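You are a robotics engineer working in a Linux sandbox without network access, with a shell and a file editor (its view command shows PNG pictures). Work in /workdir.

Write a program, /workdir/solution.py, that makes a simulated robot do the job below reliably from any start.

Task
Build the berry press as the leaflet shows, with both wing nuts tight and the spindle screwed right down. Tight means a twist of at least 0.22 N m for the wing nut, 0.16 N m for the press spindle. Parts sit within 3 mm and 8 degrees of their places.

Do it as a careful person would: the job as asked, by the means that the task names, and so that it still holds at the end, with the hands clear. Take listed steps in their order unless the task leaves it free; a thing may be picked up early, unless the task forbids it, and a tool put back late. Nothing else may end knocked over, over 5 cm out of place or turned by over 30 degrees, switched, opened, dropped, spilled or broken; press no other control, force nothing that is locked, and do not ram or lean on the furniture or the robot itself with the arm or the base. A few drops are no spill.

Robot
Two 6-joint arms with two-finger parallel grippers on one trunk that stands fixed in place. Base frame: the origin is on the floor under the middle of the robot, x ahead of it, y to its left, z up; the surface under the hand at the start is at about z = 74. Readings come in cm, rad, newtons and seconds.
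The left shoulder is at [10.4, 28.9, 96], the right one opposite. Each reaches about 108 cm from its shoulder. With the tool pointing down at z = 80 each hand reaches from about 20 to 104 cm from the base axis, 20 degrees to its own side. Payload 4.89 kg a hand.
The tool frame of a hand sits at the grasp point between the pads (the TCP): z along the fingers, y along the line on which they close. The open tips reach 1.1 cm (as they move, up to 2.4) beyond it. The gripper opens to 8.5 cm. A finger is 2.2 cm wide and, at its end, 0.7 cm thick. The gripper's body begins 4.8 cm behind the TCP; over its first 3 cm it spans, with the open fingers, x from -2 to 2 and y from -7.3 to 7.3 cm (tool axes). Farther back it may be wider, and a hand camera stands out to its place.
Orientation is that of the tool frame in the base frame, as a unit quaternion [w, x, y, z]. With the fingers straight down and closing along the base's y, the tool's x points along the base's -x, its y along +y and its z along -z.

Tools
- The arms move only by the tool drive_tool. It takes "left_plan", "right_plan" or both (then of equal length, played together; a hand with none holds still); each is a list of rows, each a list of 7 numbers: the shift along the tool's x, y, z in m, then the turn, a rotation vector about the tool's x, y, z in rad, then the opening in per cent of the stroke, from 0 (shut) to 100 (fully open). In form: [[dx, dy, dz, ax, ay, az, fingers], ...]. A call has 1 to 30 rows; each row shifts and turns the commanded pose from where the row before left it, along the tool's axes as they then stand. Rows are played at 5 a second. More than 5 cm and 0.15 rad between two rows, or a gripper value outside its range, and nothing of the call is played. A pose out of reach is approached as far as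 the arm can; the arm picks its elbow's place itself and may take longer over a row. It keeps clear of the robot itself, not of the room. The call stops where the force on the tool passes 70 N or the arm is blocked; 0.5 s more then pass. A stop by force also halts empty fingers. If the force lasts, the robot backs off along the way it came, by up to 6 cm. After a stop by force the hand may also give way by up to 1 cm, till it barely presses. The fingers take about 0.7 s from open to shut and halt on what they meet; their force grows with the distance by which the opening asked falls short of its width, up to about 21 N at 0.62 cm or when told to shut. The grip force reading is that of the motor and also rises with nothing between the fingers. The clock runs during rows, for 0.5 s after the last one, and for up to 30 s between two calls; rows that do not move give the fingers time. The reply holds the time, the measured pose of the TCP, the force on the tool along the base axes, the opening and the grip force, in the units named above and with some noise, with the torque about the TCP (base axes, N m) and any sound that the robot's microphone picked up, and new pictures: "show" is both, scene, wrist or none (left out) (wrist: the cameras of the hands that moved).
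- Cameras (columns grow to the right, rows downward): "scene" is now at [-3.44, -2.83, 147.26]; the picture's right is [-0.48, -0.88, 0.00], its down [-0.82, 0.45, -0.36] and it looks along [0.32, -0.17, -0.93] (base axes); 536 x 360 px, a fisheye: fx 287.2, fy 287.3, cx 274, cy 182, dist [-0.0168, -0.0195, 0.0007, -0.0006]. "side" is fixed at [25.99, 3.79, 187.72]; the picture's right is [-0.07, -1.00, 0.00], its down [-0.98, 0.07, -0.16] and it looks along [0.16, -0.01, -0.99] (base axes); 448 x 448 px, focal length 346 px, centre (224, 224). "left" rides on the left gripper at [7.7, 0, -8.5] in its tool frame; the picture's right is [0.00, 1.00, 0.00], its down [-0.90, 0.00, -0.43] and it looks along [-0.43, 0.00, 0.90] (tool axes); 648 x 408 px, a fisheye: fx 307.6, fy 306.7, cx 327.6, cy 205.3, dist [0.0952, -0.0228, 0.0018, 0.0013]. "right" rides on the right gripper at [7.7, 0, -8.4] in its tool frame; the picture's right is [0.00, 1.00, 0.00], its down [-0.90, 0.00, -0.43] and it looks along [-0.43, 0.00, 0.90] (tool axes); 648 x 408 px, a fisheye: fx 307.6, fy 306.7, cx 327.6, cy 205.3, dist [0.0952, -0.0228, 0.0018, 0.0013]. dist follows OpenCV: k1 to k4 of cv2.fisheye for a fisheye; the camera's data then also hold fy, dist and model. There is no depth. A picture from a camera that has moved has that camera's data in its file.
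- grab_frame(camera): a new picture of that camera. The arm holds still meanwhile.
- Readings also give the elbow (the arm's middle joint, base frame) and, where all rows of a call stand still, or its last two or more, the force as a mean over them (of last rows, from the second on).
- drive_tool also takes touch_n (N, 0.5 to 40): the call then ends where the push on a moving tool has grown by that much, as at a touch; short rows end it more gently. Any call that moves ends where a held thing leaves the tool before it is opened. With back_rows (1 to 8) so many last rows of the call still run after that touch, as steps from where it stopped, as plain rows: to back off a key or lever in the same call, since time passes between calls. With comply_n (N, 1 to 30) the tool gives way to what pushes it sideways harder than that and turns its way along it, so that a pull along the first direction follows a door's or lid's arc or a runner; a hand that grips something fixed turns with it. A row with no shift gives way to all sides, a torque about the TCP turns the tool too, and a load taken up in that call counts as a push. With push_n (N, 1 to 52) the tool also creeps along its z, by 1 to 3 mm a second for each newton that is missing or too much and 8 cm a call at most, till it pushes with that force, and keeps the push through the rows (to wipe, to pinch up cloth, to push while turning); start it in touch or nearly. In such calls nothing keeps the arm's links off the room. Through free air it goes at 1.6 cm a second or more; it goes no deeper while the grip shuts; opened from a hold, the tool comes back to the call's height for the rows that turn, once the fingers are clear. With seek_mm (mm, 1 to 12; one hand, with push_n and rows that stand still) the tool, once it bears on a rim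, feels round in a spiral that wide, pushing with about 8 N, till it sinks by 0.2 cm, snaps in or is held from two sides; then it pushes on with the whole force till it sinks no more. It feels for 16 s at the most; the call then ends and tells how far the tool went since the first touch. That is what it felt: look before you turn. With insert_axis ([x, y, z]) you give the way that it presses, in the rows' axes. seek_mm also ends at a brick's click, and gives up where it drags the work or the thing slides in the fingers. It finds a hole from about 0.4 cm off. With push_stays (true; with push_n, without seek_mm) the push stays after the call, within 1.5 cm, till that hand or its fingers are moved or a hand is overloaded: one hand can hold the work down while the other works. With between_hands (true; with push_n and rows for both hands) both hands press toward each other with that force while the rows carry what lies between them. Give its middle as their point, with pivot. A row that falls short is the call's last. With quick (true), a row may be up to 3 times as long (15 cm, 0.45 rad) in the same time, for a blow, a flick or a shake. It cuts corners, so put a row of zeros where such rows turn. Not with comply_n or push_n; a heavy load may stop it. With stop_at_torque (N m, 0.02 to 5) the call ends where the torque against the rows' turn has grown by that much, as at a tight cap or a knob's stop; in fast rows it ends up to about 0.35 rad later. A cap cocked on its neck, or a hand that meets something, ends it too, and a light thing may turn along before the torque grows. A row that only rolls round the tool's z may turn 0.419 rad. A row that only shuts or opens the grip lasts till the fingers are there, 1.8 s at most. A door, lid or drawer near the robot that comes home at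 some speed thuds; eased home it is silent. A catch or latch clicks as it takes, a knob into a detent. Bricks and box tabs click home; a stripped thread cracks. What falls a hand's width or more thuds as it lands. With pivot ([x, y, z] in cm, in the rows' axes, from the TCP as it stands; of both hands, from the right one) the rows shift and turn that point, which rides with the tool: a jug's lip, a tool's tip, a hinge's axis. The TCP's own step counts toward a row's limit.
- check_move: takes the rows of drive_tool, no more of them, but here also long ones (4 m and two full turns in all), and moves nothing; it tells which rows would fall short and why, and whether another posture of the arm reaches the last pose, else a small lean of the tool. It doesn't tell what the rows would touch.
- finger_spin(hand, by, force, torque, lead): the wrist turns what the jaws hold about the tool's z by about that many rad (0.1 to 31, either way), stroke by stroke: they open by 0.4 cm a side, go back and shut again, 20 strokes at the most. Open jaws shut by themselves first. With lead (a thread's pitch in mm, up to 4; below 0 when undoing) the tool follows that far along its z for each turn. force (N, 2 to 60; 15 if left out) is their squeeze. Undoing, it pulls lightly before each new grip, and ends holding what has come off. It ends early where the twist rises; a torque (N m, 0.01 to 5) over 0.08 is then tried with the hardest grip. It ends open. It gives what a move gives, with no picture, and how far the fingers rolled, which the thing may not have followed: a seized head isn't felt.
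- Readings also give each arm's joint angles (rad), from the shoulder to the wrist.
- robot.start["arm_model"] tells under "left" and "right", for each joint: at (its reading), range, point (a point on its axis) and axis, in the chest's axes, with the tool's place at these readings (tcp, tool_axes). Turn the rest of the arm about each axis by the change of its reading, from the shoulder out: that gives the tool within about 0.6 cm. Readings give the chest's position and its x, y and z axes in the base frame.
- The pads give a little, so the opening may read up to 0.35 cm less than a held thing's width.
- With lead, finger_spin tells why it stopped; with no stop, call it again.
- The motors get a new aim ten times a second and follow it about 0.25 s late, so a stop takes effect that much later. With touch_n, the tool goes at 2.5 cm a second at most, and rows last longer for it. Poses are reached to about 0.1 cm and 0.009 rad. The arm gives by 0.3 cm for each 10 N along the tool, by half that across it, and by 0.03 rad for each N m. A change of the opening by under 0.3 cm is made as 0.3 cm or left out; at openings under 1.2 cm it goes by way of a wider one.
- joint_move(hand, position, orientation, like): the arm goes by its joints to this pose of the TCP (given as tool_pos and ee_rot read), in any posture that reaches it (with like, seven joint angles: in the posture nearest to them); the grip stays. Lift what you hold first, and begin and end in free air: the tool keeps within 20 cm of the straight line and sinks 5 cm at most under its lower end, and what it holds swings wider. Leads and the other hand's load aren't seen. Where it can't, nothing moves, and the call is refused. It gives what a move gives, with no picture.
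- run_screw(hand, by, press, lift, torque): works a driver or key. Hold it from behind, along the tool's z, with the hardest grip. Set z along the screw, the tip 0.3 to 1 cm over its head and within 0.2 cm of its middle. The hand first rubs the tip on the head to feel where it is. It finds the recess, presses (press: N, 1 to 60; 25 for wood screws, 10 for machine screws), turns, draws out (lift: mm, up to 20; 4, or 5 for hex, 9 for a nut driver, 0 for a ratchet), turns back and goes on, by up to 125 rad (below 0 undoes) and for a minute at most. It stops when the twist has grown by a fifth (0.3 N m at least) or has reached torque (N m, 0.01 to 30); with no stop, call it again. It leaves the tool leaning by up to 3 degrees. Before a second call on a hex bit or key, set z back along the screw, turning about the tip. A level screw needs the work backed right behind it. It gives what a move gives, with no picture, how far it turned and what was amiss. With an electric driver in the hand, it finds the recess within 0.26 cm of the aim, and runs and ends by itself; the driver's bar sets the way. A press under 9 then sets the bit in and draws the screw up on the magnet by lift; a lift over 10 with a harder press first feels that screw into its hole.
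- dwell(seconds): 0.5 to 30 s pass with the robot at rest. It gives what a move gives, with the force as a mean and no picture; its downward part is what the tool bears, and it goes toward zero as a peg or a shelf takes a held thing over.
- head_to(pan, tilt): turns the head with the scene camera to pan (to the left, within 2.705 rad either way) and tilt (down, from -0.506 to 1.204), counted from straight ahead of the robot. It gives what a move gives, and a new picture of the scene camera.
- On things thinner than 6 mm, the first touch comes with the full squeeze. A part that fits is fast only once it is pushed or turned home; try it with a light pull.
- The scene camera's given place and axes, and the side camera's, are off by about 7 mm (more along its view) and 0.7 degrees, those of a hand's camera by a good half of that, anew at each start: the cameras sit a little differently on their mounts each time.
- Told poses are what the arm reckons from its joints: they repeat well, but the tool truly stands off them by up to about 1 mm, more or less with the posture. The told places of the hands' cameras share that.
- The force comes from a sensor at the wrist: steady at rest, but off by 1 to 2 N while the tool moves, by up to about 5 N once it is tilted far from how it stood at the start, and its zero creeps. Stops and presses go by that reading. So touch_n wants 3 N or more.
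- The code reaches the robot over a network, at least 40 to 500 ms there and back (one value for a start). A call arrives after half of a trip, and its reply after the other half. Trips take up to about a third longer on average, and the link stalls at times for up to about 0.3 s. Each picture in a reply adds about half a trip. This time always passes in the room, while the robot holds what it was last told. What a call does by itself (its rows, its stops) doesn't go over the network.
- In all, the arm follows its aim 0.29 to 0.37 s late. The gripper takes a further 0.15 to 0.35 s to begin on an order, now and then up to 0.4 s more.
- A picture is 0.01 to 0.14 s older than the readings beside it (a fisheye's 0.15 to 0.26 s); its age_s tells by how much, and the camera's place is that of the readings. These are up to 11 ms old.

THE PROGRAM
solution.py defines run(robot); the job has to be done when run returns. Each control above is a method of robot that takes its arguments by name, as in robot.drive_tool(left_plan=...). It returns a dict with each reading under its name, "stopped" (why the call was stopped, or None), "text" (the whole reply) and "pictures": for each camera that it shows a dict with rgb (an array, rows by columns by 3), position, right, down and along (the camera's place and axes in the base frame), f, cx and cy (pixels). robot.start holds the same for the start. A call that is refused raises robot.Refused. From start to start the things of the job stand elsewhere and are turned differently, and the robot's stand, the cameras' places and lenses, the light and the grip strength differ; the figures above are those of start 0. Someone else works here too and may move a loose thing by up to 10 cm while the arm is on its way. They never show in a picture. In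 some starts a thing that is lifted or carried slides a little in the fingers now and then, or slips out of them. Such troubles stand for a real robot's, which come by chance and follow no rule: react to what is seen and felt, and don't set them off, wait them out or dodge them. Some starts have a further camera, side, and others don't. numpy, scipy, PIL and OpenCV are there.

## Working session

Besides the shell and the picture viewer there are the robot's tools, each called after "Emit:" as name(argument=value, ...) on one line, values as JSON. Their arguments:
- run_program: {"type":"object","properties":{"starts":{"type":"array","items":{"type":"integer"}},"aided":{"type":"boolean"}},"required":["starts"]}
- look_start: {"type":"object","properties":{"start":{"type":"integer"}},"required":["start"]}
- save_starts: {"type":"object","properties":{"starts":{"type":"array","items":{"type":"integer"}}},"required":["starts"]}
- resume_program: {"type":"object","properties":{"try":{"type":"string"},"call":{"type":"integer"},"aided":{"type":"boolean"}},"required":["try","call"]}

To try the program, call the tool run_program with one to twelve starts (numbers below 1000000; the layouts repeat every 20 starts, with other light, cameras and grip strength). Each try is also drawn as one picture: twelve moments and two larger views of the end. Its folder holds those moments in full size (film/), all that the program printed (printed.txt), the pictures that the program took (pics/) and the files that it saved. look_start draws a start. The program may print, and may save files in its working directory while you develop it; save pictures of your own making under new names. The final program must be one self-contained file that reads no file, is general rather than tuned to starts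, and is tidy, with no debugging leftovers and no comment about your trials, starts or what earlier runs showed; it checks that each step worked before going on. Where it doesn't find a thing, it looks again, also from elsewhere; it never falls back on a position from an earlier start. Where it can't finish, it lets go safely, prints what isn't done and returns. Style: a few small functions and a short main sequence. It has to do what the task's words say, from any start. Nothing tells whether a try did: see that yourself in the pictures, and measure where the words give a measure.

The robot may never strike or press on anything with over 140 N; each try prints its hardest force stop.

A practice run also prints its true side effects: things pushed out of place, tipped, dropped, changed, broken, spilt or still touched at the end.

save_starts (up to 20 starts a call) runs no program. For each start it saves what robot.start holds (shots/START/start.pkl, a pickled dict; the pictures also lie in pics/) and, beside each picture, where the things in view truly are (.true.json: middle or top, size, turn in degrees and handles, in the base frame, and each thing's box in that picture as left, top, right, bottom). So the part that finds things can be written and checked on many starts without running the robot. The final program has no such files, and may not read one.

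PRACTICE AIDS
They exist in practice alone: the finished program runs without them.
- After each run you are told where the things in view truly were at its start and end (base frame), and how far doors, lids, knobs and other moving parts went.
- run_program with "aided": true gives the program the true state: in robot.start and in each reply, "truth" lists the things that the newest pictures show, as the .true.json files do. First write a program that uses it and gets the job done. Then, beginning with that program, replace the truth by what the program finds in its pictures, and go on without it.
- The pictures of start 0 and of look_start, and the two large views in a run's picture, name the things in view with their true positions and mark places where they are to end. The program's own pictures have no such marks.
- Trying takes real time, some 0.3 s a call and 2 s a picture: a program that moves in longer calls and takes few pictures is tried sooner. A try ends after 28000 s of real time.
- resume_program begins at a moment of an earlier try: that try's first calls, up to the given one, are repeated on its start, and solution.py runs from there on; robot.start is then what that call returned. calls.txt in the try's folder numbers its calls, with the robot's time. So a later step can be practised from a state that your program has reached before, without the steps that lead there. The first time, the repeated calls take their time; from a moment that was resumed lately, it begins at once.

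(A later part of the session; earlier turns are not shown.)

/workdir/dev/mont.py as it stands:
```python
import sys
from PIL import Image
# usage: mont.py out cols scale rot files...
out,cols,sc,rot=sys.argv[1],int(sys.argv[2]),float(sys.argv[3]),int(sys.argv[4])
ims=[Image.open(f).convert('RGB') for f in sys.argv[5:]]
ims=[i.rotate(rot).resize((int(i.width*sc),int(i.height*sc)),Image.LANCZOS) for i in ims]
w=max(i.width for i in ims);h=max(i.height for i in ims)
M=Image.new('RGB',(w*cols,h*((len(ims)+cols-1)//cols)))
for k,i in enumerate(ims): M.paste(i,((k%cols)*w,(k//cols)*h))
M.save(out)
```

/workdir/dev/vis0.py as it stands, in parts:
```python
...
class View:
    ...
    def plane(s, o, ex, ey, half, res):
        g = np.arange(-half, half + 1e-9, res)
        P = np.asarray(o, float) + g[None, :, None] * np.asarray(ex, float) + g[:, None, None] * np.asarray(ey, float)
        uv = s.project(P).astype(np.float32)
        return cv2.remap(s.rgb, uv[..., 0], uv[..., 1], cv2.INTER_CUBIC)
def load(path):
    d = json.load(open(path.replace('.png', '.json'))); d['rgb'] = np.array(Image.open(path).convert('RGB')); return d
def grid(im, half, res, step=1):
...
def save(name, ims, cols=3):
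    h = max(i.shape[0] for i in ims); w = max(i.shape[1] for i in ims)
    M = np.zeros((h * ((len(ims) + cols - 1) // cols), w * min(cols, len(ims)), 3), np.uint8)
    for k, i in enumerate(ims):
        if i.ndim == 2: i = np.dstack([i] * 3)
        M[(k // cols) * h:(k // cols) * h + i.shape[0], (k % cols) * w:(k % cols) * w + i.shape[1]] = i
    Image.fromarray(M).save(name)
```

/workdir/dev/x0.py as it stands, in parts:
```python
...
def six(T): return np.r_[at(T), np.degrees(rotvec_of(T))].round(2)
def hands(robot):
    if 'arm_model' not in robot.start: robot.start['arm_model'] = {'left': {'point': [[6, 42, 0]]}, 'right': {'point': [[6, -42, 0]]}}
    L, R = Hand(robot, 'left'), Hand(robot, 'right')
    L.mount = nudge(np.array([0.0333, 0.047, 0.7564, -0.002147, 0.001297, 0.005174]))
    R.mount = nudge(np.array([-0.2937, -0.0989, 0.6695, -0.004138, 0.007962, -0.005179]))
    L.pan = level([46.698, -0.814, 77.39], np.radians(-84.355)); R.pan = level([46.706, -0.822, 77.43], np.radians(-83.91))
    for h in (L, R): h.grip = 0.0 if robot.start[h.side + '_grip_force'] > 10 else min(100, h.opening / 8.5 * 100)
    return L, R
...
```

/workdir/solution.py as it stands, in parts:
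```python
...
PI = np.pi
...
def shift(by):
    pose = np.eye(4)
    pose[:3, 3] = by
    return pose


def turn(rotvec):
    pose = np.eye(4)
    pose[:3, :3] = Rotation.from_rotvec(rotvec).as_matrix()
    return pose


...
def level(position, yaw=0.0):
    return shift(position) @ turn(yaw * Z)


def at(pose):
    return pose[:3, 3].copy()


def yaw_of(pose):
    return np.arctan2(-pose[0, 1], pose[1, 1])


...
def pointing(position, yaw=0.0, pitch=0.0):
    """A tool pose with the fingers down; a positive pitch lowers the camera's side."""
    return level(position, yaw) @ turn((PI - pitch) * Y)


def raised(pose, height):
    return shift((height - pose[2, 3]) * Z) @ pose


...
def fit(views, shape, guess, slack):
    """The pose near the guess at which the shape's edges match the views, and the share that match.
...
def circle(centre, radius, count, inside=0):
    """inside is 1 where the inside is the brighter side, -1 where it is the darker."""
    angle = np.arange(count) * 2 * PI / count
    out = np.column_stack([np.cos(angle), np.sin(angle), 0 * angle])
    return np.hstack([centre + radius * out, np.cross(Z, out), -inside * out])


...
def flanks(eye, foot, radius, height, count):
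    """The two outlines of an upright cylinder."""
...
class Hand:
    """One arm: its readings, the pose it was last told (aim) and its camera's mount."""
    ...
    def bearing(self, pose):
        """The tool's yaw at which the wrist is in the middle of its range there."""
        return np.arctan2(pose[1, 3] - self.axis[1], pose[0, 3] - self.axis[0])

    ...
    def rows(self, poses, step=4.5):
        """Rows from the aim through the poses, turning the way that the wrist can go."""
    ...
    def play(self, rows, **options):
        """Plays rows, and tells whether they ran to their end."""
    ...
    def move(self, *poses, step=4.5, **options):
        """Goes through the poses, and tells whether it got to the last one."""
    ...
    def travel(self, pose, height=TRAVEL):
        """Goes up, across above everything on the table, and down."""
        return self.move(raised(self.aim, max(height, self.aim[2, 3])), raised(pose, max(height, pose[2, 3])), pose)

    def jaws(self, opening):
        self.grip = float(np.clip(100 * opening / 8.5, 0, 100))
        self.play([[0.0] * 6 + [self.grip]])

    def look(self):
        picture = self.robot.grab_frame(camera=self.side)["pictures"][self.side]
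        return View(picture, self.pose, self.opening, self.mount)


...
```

```bash
cd /workdir && cat > dev/x4.py <<'EOF'


def tr(h):
    r = h.robot.grab_frame(camera=h.side)
    print('   T', [(t['name'], t['centre'], t['yaw'], t['tilt']) for t in r['truth'] if t['name'] in ('press pan', 'press spindle')])
def spindle_edges(eye):
    return np.vstack([flanks(eye, -6.7 * Z, .42, 2.7, 14), flanks(eye, -3.8 * Z, .58, 1.6, 8), circle(-6.8 * Z, .42, 10), circle(-1.9 * Z, 1.08, 16)])
def run(robot):
    L, R = hands(robot)
    R.jaws(6.4); R.move(shift(8 * Z) @ R.aim)
    az = np.radians(-57.5); kn = np.array([28.9, -47.3, 76.45])
    sp = level(kn, az) @ turn(np.radians(72) * Y)
    g = pointing(kn, az, -.63) @ shift(-.9 * Z)
    print(R.travel(g @ shift(-6 * Z))); v1 = R.look(); tr(R)
    print(R.move(pointing(kn, az + 1.2, -.63) @ shift(-6 * Z))); v2 = R.look()
    print(R.move(g @ shift(-6 * Z)))
    sp2, q = fit([v1, v2], spindle_edges, sp, [.2, .4, .4, .1, .02, 0]); print(six(sp2), six(inv(sp) @ sp2), q)
    g = sp2 @ inv(sp) @ g
    R.move(g @ shift(-4 * Z)); R.move(g, step=1); tr(R); R.jaws(0); print(R.opening); held = inv(R.pose) @ sp2
    R.move(shift(3 * Z) @ R.aim, step=1); tr(R)
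    goal = level(at(R.pan) + [0, 0, 8.8 + 2.17 + 6.8], .3)
    print(R.move(shift([6, 0, 28]) @ R.aim, shift(2 * Z) @ goal @ inv(held)))
    T, q = fit([R.look()], spindle_edges, R.pose @ held, [.1, .05, .1, .01, .1, 0]); print('  slid', six(inv(R.pose @ held) @ T), round(q, 2)); tr(R)
    R.move(shift(.3 * Z) @ goal @ inv(held)); tr(R)
    R.move(shift(-4 * Z) @ goal @ inv(held), step=.3, touch_n=3); print(six(inv(goal) @ R.pose @ held)); tr(R)
    k = at(R.pose @ held)
    R.jaws(6.6); tr(R)
    R.move(shift(5 * Z) @ R.aim, pointing(k + 6 * Z, .3)); tr(R)
    R.move(pointing(k + 3 * Z, .3)); tr(R)
    R.move(pointing(k + 3 * Z, 1.9)); tr(R)
    R.move(pointing(k + 5 * Z + 3 * X, 0, -.44)); tr(R)
EOF
cat src/*.py dev/x0.py dev/x4.py > solution.py
```

```text
(no output)
```

Emit:
resume_program(try="009_start0", call=210, aided=true)

```text
start 0: the program ran to its end; ended at 450 s after 31 calls; force stops 0; side effects: none; picture: runs/011_start0/film.png
truly, at the start (base frame, cm): press pan middle [45.4, -1.0, 81.6], turned -84.0 degrees; pressing plate middle [28.0, 23.0, 76.8], turned -179.0 degrees; oak stave middle [45.5, 38.2, 78.6], turned -75.0 degrees; oak stave middle [46.8, 33.4, 78.6], turned -75.0 degrees; oak stave middle [48.1, 28.6, 78.6], turned -75.0 degrees; oak stave middle [49.4, 23.7, 78.6], turned -75.0 degrees; oak stave middle [50.5, 39.6, 78.6], turned -75.0 degrees; oak stave middle [51.8, 34.7, 78.6], turned -75.0 degrees; oak stave middle [53.1, 29.9, 78.6], turned -75.0 degrees; oak stave middle [54.4, 25.1, 78.6], turned -75.0 degrees; steel hoop middle [54.2, -29.4, 74.9], turned -101.0 degrees; press beam middle [23.7, -1.0, 75.1], turned 112.0 degrees; wing nut middle [25.6, -22.4, 75.1], turned -66.0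 degrees; wing nut middle [33.9, -30.0, 75.1], turned -133.0 degrees; press spindle middle [27.4, -44.9, 75.6], turned -175.0 degrees; press leaflet middle [73.0, 6.0, 87.3], turned -94.0 degrees
truly, at the end (base frame, cm): press pan middle [45.4, -1.0, 81.6], turned -84.0 degrees; pressing plate middle [46.7, -0.9, 80.2], turned -179.0 degrees; oak stave middle [50.0, 3.2, 79.4], turned -39.0 degrees; oak stave middle [42.6, 2.5, 79.4], turned -129.0 degrees; oak stave middle [41.5, -1.3, 79.4], turned -84.0 degrees; oak stave middle [43.4, -4.9, 79.4], turned -39.0 degrees; oak stave middle [47.2, -6.0, 79.4], turned 6.0 degrees; oak stave middle [46.2, 4.4, 79.4], turned 6.0 degrees; oak stave middle [50.7, -4.1, 79.4], turned -130.0 degrees; oak stave middle [51.9, -0.3, 79.4], turned -84.0 degrees; steel hoop middle [46.7, -0.8, 82.8], turned -5.0 degrees; press beam middle [46.7, -0.8, 87.3], turned 96.0 degrees; wing nut middle [47.7, -11.2, 89.1], turned -85.0 degrees; wing nut middle [33.9, -30.0, 75.1], turned -133.0 degrees; press spindle middle [46.7, -0.8, 88.9], turned -136.0 degrees; stave rack middle [49.9, 31.6, 75.2], turned -75.0 degrees
True
   T [('press pan', [45.4, -1.0, 81.6], -84.0, 0), ('press spindle', [27.4, -44.9, 75.6], -175.0, 72)]
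True
True
[ 28.7  -47.27  76.38  35.43  64.4  -49.82] [ 0.03 -0.15 -0.15  0.1  -1.22 -0.  ] 0.3
   T [('press pan', [45.4, -1.0, 81.6], -84.0, 0), ('press spindle', [27.4, -44.9, 75.6], -175.0, 72)]
4.72
   T [('press pan', [45.4, -1.0, 81.6], -84.0, 0), ('press spindle', [27.2, -44.9, 78.5], -176.0, 73)]
True
  slid [ 0.01 -0.01  0.14 -0.01  2.86 -0.  ] 0.56
   T [('press pan', [45.4, -1.0, 81.6], -84.0, 0), ('press spindle', [46.6, -0.9, 94.2], -134.0, 2)]
   T [('press pan', [45.4, -1.0, 81.6], -84.0, 0), ('press spindle', [46.6, -0.9, 92.6], -134.0, 2)]
[ 0.11 -0.03 -0.72 -0.29  0.04 -0.21]
   T [('press pan', [45.4, -1.0, 81.6], -84.0, 0), ('press spindle', [46.7, -0.9, 91.6], -134.0, 1)]
   T [('press pan', [45.4, -1.0, 81.6], -84.0, 0), ('press spindle', [46.7, -0.8, 88.9], -136.0, 0)]
   T [('press pan', [45.4, -1.0, 81.6], -84.0, 0), ('press spindle', [46.7, -0.8, 88.9], -136.0, 0)]
   T [('press pan', [45.4, -1.0, 81.6], -84.0, 0), ('press spindle', [46.7, -0.8, 88.9], -136.0, 0)]
   T [('press pan', [45.4, -1.0, 81.6], -84.0, 0), ('press spindle', [46.7, -0.8, 88.9], -136.0, 0)]
   T [('press pan', [45.4, -1.0, 81.6], -84.0, 0), ('press spindle', [46.7, -0.8, 88.9], -136.0, 0)]
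```

```bash
cd /workdir && ls runs/011_start0/pics/*.png | tr '\n' ' '; python3 dev/mont.py dev/a.png 3 0.85 180 $(ls runs/011_start0/pics/*.png | sed -n '1p;3p;4p;5p;6p;8p;9p;10p;11p;12p;13p;14p')
```

```text
runs/011_start0/pics/257_right.png runs/011_start0/pics/258_right.png runs/011_start0/pics/260_right.png runs/011_start0/pics/264_right.png runs/011_start0/pics/268_right.png runs/011_start0/pics/270_right.png runs/011_start0/pics/271_right.png runs/011_start0/pics/273_right.png runs/011_start0/pics/275_right.png runs/011_start0/pics/277_right.png runs/011_start0/pics/279_right.png runs/011_start0/pics/281_right.png runs/011_start0/pics/283_right.png runs/011_start0/pics/286_right.png 
```

View /workdir/dev/a.png

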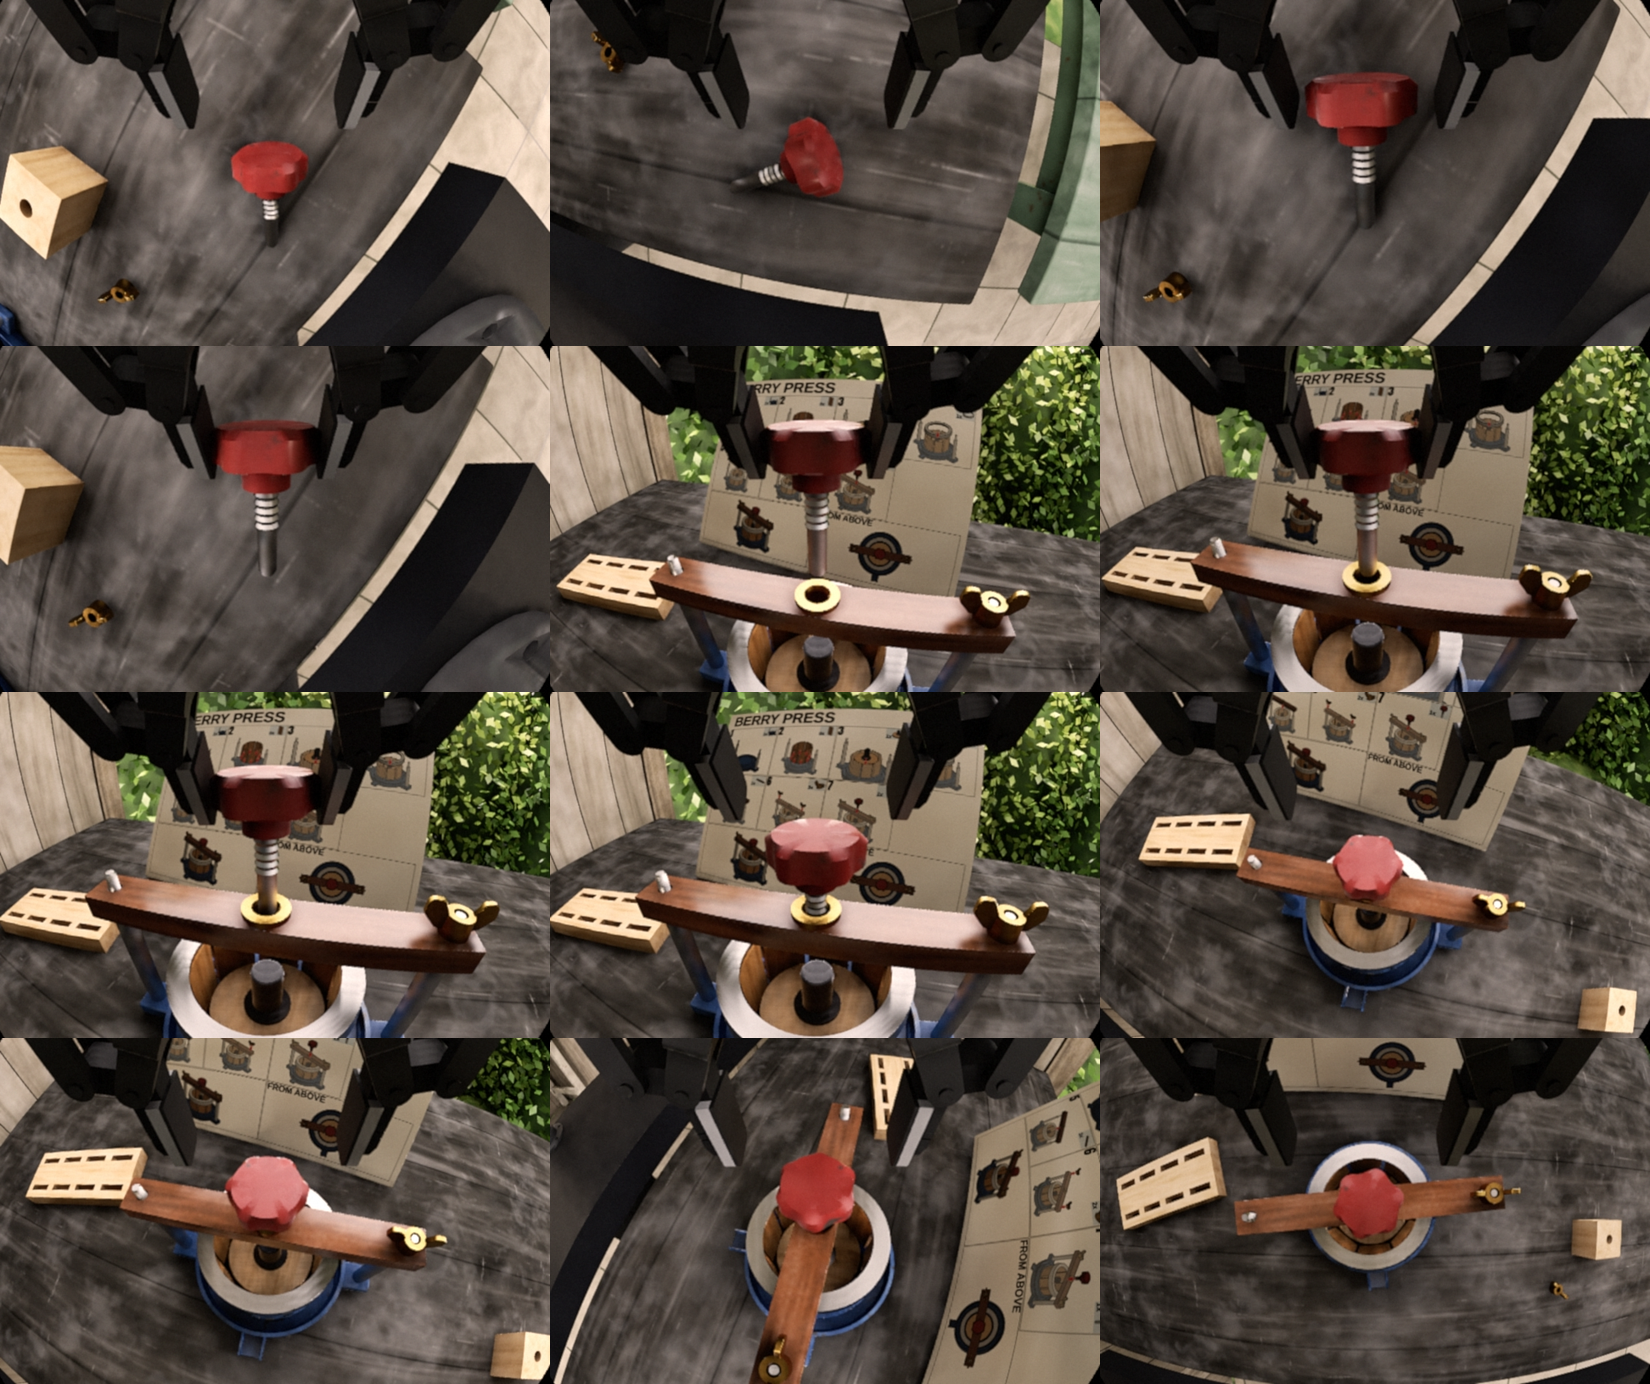

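```bash
cd /workdir && cat > dev/x5.py <<'EOF'


def tr(h):
    r = h.robot.grab_frame(camera=h.side)
    print('   T', [(t['name'], t['centre'], t['yaw'], t['tilt']) for t in r['truth'] if t['name'] in ('press pan', 'press spindle', 'press beam', 'pressing plate')])
def run(robot):
    L, R = hands(robot)
    c = np.array([46.7, -.82, 92.5]); y0 = np.radians(-136 + 240)
    R.move(pointing(c + 5 * Z, y0)); tr(R); R.move(pointing(c, y0)); tr(R)
    for i in range(14):
        R.jaws(0); f0 = R.force.copy(); w = R.opening
        ok = R.play([[0, 0, .002 / 12, 0, 0, PI / 12, 0]] * 12, stop_at_torque=.1, push_n=2)
        print(i, ok, w, at(R.pose), round(np.degrees(yaw_of(R.pose)), 1), R.opening, f0, R.force, R.moment); tr(R)
        if not ok: break
        R.jaws(6); R.aim = R.pose
        R.play([[0, 0, 0, 0, 0, -PI / 8, R.grip]] * 8)
    print(R.reply['text'][-400:])
    R.jaws(6); R.play([[0, 0, 0, 0, 0, -PI / 9, R.grip]] * 3); R.jaws(0)
    for i in range(24):
        R.play([[0, 0, 0, 0, 0, .03, R.grip]] + [[0] * 6 + [R.grip]] * 2)
        print(round(np.degrees(yaw_of(R.pose)), 1), R.opening, R.force, R.moment, R.reply['right_grip_force'], [l for l in R.reply['text'].split('\n') if l[:4] not in ('left', 'righ', 'ches', 'head', 'time')])
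        if i % 4 == 3: tr(R)
EOF
cat src/*.py dev/x0.py dev/x5.py > solution.py; tail -1 runs/011_start0/calls.txt; cd dev; python3 - <<'EOF'
from vis0 import *
fix=np.array([-0.2937, -0.0989, 0.6695, -0.004138, 0.007962, -0.005179])
ims=[]
for n,o,ex,ey in [(286,[46.7,-.82,92.7],[0,-1,0],[-1,0,0]),(281,[46.7,-.82,92.7],[0,-1,0],[-1,0,0]),(277,[46.7,-.82,90.85],[np.sin(.3),-np.cos(.3),0],[0,0,-1])]:
    v=View(load(f'../runs/011_start0/pics/{n}_right.png'),fix)
    ims.append(grid(v.plane(o,ex,ey,3,.011),3,.011))
save('a.png',ims,3)
EOF
```

```text
241 449.4 s grab_frame
```

Emit:
resume_program(try="011_start0", call=240, aided=true)

```text
start 0: the program ran to its end; ended at 576 s after 75 calls; force stops 0; side effects: bp spindle is still touched; picture: runs/012_start0/film.png
truly, at the start (base frame, cm): press pan middle [45.4, -1.0, 81.6], turned -84.0 degrees; pressing plate middle [28.0, 23.0, 76.8], turned -179.0 degrees; oak stave middle [45.5, 38.2, 78.6], turned -75.0 degrees; oak stave middle [46.8, 33.4, 78.6], turned -75.0 degrees; oak stave middle [48.1, 28.6, 78.6], turned -75.0 degrees; oak stave middle [49.4, 23.7, 78.6], turned -75.0 degrees; oak stave middle [50.5, 39.6, 78.6], turned -75.0 degrees; oak stave middle [51.8, 34.7, 78.6], turned -75.0 degrees; oak stave middle [53.1, 29.9, 78.6], turned -75.0 degrees; oak stave middle [54.4, 25.1, 78.6], turned -75.0 degrees; steel hoop middle [54.2, -29.4, 74.9], turned -101.0 degrees; press beam middle [23.7, -1.0, 75.1], turned 112.0 degrees; wing nut middle [25.6, -22.4, 75.1], turned -66.0 degrees; wing nut middle [33.9, -30.0, 75.1], turned -133.0 degrees; press spindle middle [27.4, -44.9, 75.6], turned -175.0 degrees; press leaflet middle [73.0, 6.0, 87.3], turned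 -94.0 degrees
truly, at the end (base frame, cm): press pan middle [45.4, -1.0, 81.6], turned -84.0 degrees; pressing plate middle [46.7, -0.9, 80.2], turned -179.0 degrees; oak stave middle [50.0, 3.2, 79.4], turned -39.0 degrees; oak stave middle [42.6, 2.5, 79.4], turned -129.0 degrees; oak stave middle [41.5, -1.3, 79.4], turned -84.0 degrees; oak stave middle [43.4, -4.9, 79.4], turned -39.0 degrees; oak stave middle [47.2, -6.0, 79.4], turned 6.0 degrees; oak stave middle [46.2, 4.4, 79.4], turned 6.0 degrees; oak stave middle [50.7, -4.1, 79.4], turned -130.0 degrees; oak stave middle [51.9, -0.3, 79.4], turned -84.0 degrees; steel hoop middle [46.7, -0.8, 82.8], turned -6.0 degrees; press beam middle [46.7, -0.8, 87.3], turned 96.0 degrees; wing nut middle [47.7, -11.2, 89.1], turned -85.0 degrees; wing nut middle [33.9, -30.0, 75.1], turned -133.0 degrees; press spindle middle [46.7, -0.8, 87.3], turned -137.0 degrees; press leaflet middle [73.0, 6.0, 87.3], turned -94.0 degrees
[-0.1  -0.08  0.16] 20.7 []
0.3 4.76 [-0.11 -0.14  0.14] [-0.02 -0.01  0.2 ] 21.1 []
-1.1 4.76 [-0.15 -0.09 -0.69] [-0.02 -0.04  0.2 ] 20.5 []
   T [('press pan', [45.4, -1.0, 81.6], -84.0, 0), ('pressing plate', [46.7, -0.9, 80.2], -179.0, 0), ('press beam', [46.7, -0.8, 87.3], 96.0, 0), ('press spindle', [46.7, -0.8, 87.3], -123.0, 0)]
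-2.9 4.76 [-0.07  0.25 -0.3 ] [-0.06  0.02  0.23] 20.8 []
-4.5 4.76 [-0.48  0.23 -0.39] [-0.08 -0.06  0.24] 20.8 []
-6.0 4.76 [-0.85  0.04  0.  ] [-0.02 -0.14  0.25] 20.7 []
-7.8 4.76 [-0.53  0.15 -0.21] [-0.09 -0.08  0.27] 21.2 []
   T [('press pan', [45.4, -1.0, 81.6], -84.0, 0), ('pressing plate', [46.7, -0.9, 80.2], -179.0, 0), ('press beam', [46.7, -0.8, 87.3], 96.0, 0), ('press spindle', [46.7, -0.8, 87.3], -129.0, 0)]
-9.4 4.76 [-0.32 -0.11 -0.41] [-0.02 -0.05  0.27] 19.9 []
-11.2 4.76 [-0.43  0.03 -0.63] [-0.08 -0.05  0.3 ] 20.2 []
-12.9 4.76 [-0.68 -0.1  -0.31] [ 0.01 -0.11  0.31] 20.6 []
-14.6 4.76 [-0.71  0.2  -0.63] [-0.08 -0.13  0.3 ] 20.3 []
   T [('press pan', [45.4, -1.0, 81.6], -84.0, 0), ('pressing plate', [46.7, -0.9, 80.2], -179.0, 0), ('press beam', [46.7, -0.8, 87.3], 96.0, 0), ('press spindle', [46.7, -0.8, 87.3], -134.0, 0)]
-16.4 4.76 [-0.38 -0.03 -0.64] [-0.08 -0.03  0.31] 20.9 []
-17.9 4.72 [-0.06 -0.1  -0.47] [ 0.   -0.01  0.37] 20.5 []
-19.7 4.72 [-0.34 -0.28 -0.66] [ 0.   -0.05  0.47] 20.8 []
-21.2 4.72 [-0.22 -0.21 -0.41] [-0.03 -0.03  0.55] 19.8 []
   T [('press pan', [45.4, -1.0, 81.6], -84.0, 0), ('pressing plate', [46.7, -0.9, 80.2], -179.0, 0), ('press beam', [46.7, -0.8, 87.3], 96.0, 0), ('press spindle', [46.7, -0.8, 87.3], -136.0, 0)]
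-22.7 4.76 [-0.56  0.08  0.1 ] [-0.08 -0.05  0.6 ] 20.5 []
-24.4 4.76 [-0.55 -0.08  0.05] [-0.05 -0.1   0.61] 20.7 []
-26.2 4.76 [-0.21 -0.12 -0.19] [-0.02 -0.05  0.47] 21.0 []
-28.1 4.76 [-0.29 -0.15 -0.4 ] [-0.05 -0.04  0.46] 20.5 []
   T [('press pan', [45.4, -1.0, 81.6], -84.0, 0), ('pressing plate', [46.7, -0.9, 80.2], -179.0, 0), ('press beam', [46.7, -0.8, 87.3], 96.0, 0), ('press spindle', [46.7, -0.8, 87.3], -137.0, 0)]
-30.0 4.76 [-0.25 -0.17 -0.4 ] [-0.05 -0.06  0.42] 21.1 []
-31.8 4.76 [ 0.04 -0.05 -0.26] [-0.06  0.01  0.39] 21.0 []
-33.8 4.76 [-0.46  0.07 -0.04] [-0.06 -0.03  0.28] 20.4 []
-35.3 4.72 [-0.21 -0.08 -0.21] [-0.02  0.    0.33] 20.7 []
   T [('press pan', [45.4, -1.0, 81.6], -84.0, 0), ('pressing plate', [46.7, -0.9, 80.2], -179.0, 0), ('press beam', [46.7, -0.8, 87.3], 96.0, 0), ('press spindle', [46.7, -0.8, 87.3], -137.0, 0)]
```

View /workdir/dev/a.png

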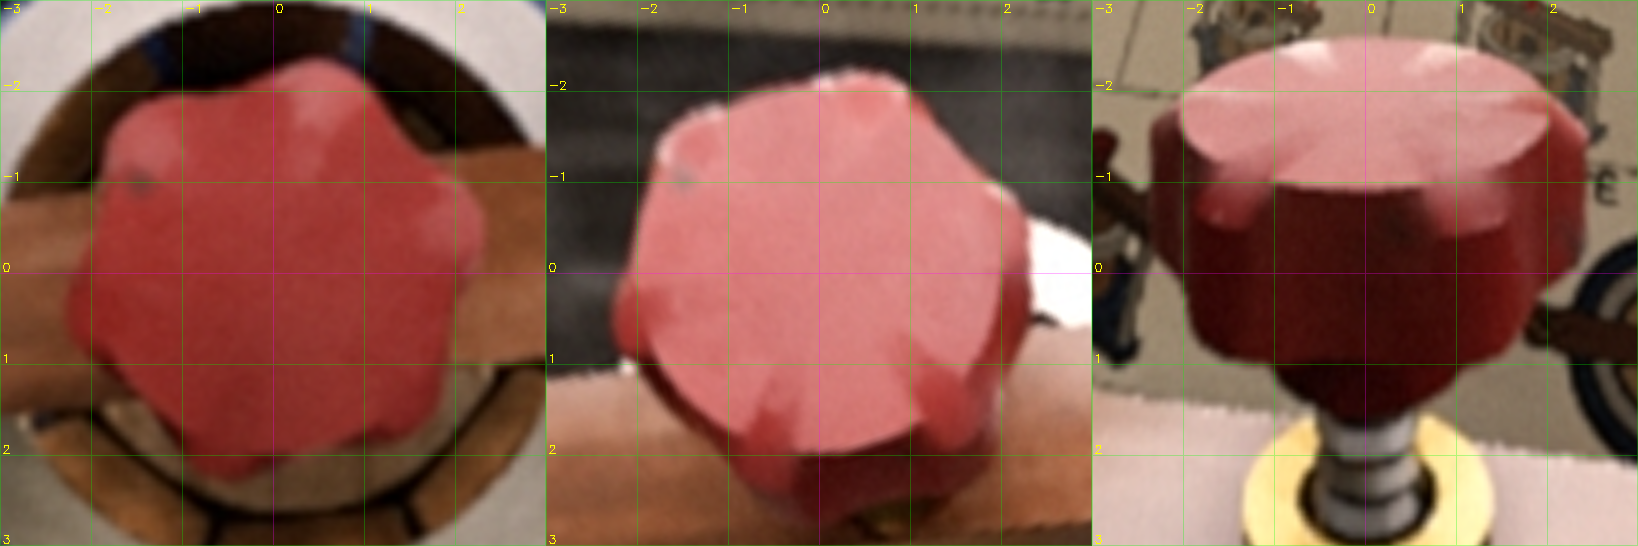

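```bash
cd /workdir && head -44 runs/012_start0/printed.txt | sed "s/('press pan.*('press spindle'//"
```

```text
   T [, [46.7, -0.8, 88.9], -136.0, 0)]
   T [, [46.7, -0.8, 88.9], -136.0, 0)]
0 True 4.76 [46.69 -0.84 92.28] -76.0 4.76 [-0.06  0.41  0.32] [-0.3  0.2  3.2] [-0.04 -0.07  0.06]
   T [, [46.7, -0.8, 88.7], 44.0, 0)]
1 True 4.76 [46.7  -0.88 92.  ] -75.9 4.76 [-0.03  0.13  0.01] [ 0.4  0.1 -0.2] [0.06 0.17 0.05]
   T [, [46.7, -0.8, 88.5], -137.0, 0)]
2 True 4.76 [46.72 -0.79 91.81] -75.9 4.76 [-0.19  0.19  0.14] [-0.1 -0.2  3.2] [ 0.02 -0.04  0.05]
   T [, [46.7, -0.8, 88.3], 43.0, 0)]
3 True 4.72 [46.72 -0.88 91.61] -75.8 4.72 [-0.51 -0.29  0.09] [-0.2 -0.5  3.1] [0.07 0.17 0.06]
   T [, [46.7, -0.8, 88.1], -137.0, 0)]
4 True 4.72 [46.71 -0.8  91.41] -76.0 4.72 [-0.19  0.05  0.05] [0.  0.6 2.3] [-0.08  0.    0.04]
   T [, [46.7, -0.8, 87.9], 43.0, 0)]
5 True 4.72 [46.73 -0.88 91.11] -75.8 4.72 [-0.29  0.1  -0.27] [0.1 0.4 0.3] [-0.05 -0.02  0.03]
   T [, [46.7, -0.8, 87.7], -137.0, 0)]
6 True 4.72 [46.71 -0.8  90.9 ] -76.2 4.72 [-0.61 -0.19 -0.34] [-0.6  0.3  2.5] [-0.03 -0.09  0.06]
   T [, [46.7, -0.8, 87.5], 42.0, 0)]
7 False 4.72 [46.76 -0.87 90.65] -55.0 4.72 [-0.38 -0.07 -0.22] [ 0.  -0.1  0. ] [ 0.01  0.01 -0.13]
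   T [, [46.7, -0.8, 87.3], -116.0, 0)]
t angles: [0.557, 0.323, 0.0, 1.827, 2.152, 1.571, 1.517]
right_elbow: [17.09, -34.31, 136.3]
right joints allow a turn about the tool's z of: [1.396, -4.538]
chest position: [0.0, 0.0, 96.01]
chest axes: [[1.0, 0.0, 0.0], [0.0, 1.0, 0.0], [0.0, 0.0, 1.0]]
head pan, tilt: [-0.503, 1.201]
stopped in row 12 (right hand): the torque grew by the amount asked; the commanded pose is now the measured one
4.0 4.76 [-0.05  0.11 -0.21] [-0.04 -0.01  0.15] 20.6 []
2.3 4.76 [-0.44  0.38 -0.08] [-0.1  -0.08  0.16] 20.7 []
0.3 4.76 [-0.11 -0.14  0.14] [-0.02 -0.01  0.2 ] 21.1 []
-1.1 4.76 [-0.15 -0.09 -0.69] [-0.02 -0.04  0.2 ] 20.5 []
   T [, [46.7, -0.8, 87.3], -123.0, 0)]
-2.9 4.76 [-0.07  0.25 -0.3 ] [-0.06  0.02  0.23] 20.8 []
-4.5 4.76 [-0.48  0.23 -0.39] [-0.08 -0.06  0.24] 20.8 []
-6.0 4.76 [-0.85  0.04  0.  ] [-0.02 -0.14  0.25] 20.7 []
-7.8 4.76 [-0.53  0.15 -0.21] [-0.09 -0.08  0.27] 21.2 []
   T [, [46.7, -0.8, 87.3], -129.0, 0)]
-9.4 4.76 [-0.32 -0.11 -0.41] [-0.02 -0.05  0.27] 19.9 []
-11.2 4.76 [-0.43  0.03 -0.63] [-0.08 -0.05  0.3 ] 20.2 []
-12.9 4.76 [-0.68 -0.1  -0.31] [ 0.01 -0.11  0.31] 20.6 []
-14.6 4.76 [-0.71  0.2  -0.63] [-0.08 -0.13  0.3 ] 20.3 []
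   T [, [46.7, -0.8, 87.3], -134.0, 0)]
-16.4 4.76 [-0.38 -0.03 -0.64] [-0.08 -0.03  0.31] 20.9 []
-17.9 4.72 [-0.06 -0.1  -0.47] [ 0.   -0.01  0.37] 20.5 []
-19.7 4.72 [-0.34 -0.28 -0.66] [ 0.   -0.05  0.47] 20.8 []
-21.2 4.72 [-0.22 -0.21 -0.41] [-0.03 -0.03  0.55] 19.8 []
```

```bash
cd /workdir && python3 - <<'EOF'
import json,glob,collections
S=collections.defaultdict(set)
for f in glob.glob('shots/*/pics/*.true.json'):
    for t in json.load(open(f))['things']: S[t['name']].add((tuple(t['size']),t['foot_top_z'][0]))
for k,v in S.items(): print(k,v)
EOF
cat > dev/x6.py <<'EOF'


import json
def run(robot):
    L, R = Hand(robot, 'left'), Hand(robot, 'right')
    T = {}
    def note(r):
        for t in r['truth']: T[t['name'] + str(t['centre'])] = t
    note(robot.start)
    for h, y in ((L, 20), (R, -30)):
        print(h.move(pointing([50, y, 112], 0, -.44))); note(robot.grab_frame(camera=h.side))
    json.dump(list(T.values()), open('truth.json', 'w'))
    t = [t for t in T.values() if t['name'] == 'press pan'][0]
    c = at(level(t['centre'], np.radians(t['yaw'])) @ shift(1.3 * Y)); c[2] = 77.4
    L.move(pointing([45, 45, 104]))
    for h in (R, L):
        b = h.bearing(shift(c))
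        for out, up, yaw, pitch in ((3, 28, 0, 0), (3, 16, -2.4, 0), (3, 16, -1.2, 0), (3, 16, 0, 0), (3, 16, 1.2, 0), (3, 16, 2.4, 0), (5, 16, 0, -.45), (-6, 16, 0, .5)):
            ok = h.move(level(c, b + yaw) @ pointing([out, 0, up], 0, pitch)); h.look()
            if not ok: print('short', h.side, yaw, pitch, h.reply['stopped'])
        h.travel(pointing([45, 45 if h is L else -48, 104]))
    for t in T.values():
        if t['name'] in ('wing nut', 'press spindle', 'pressing plate') and min(norm(np.array(t['centre'][:2]) - h.axis) for h in (L, R)) < 29:
            for h in (L, R):
                g = pointing([*t['centre'][:2], 77]); g = pointing(at(g), h.bearing(g))
                print(t['name'], t['centre'], h.side, robot.check_move(**{h.side + '_plan': h.rows([raised(g, 101), g], 50)})['text'][:330])
    print(robot.start['time_s'], L.reply['time_s'])
EOF
cat src/*.py dev/x6.py > solution.py
```

```text
press pan {((23.6, 19.5, 15.2), 74.0)}
pressing plate {((8.8, 8.8, 5.6), 74.0)}
oak stave {((3.6, 0.8, 8.0), 74.6)}
steel hoop {((13.0, 13.0, 1.8), 74.0)}
press beam {((24.0, 3.0, 2.2), 74.0)}
wing nut {((4.4, 1.9, 2.2), 74.0)}
press spindle {((4.8, 4.8, 7.7), 71.8), ((4.8, 4.8, 7.7), 72.1), ((4.8, 4.8, 7.7), 71.3), ((4.8, 4.8, 7.7), 72.0), ((4.8, 4.8, 7.7), 71.6), ((4.8, 4.8, 7.7), 71.9), ((4.8, 4.8, 7.7), 72.3)}
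stave rack {((20.8, 8.8, 2.4), 74.0)}
press leaflet {((42.0, 19.3, 26.5), 74.0)}
```

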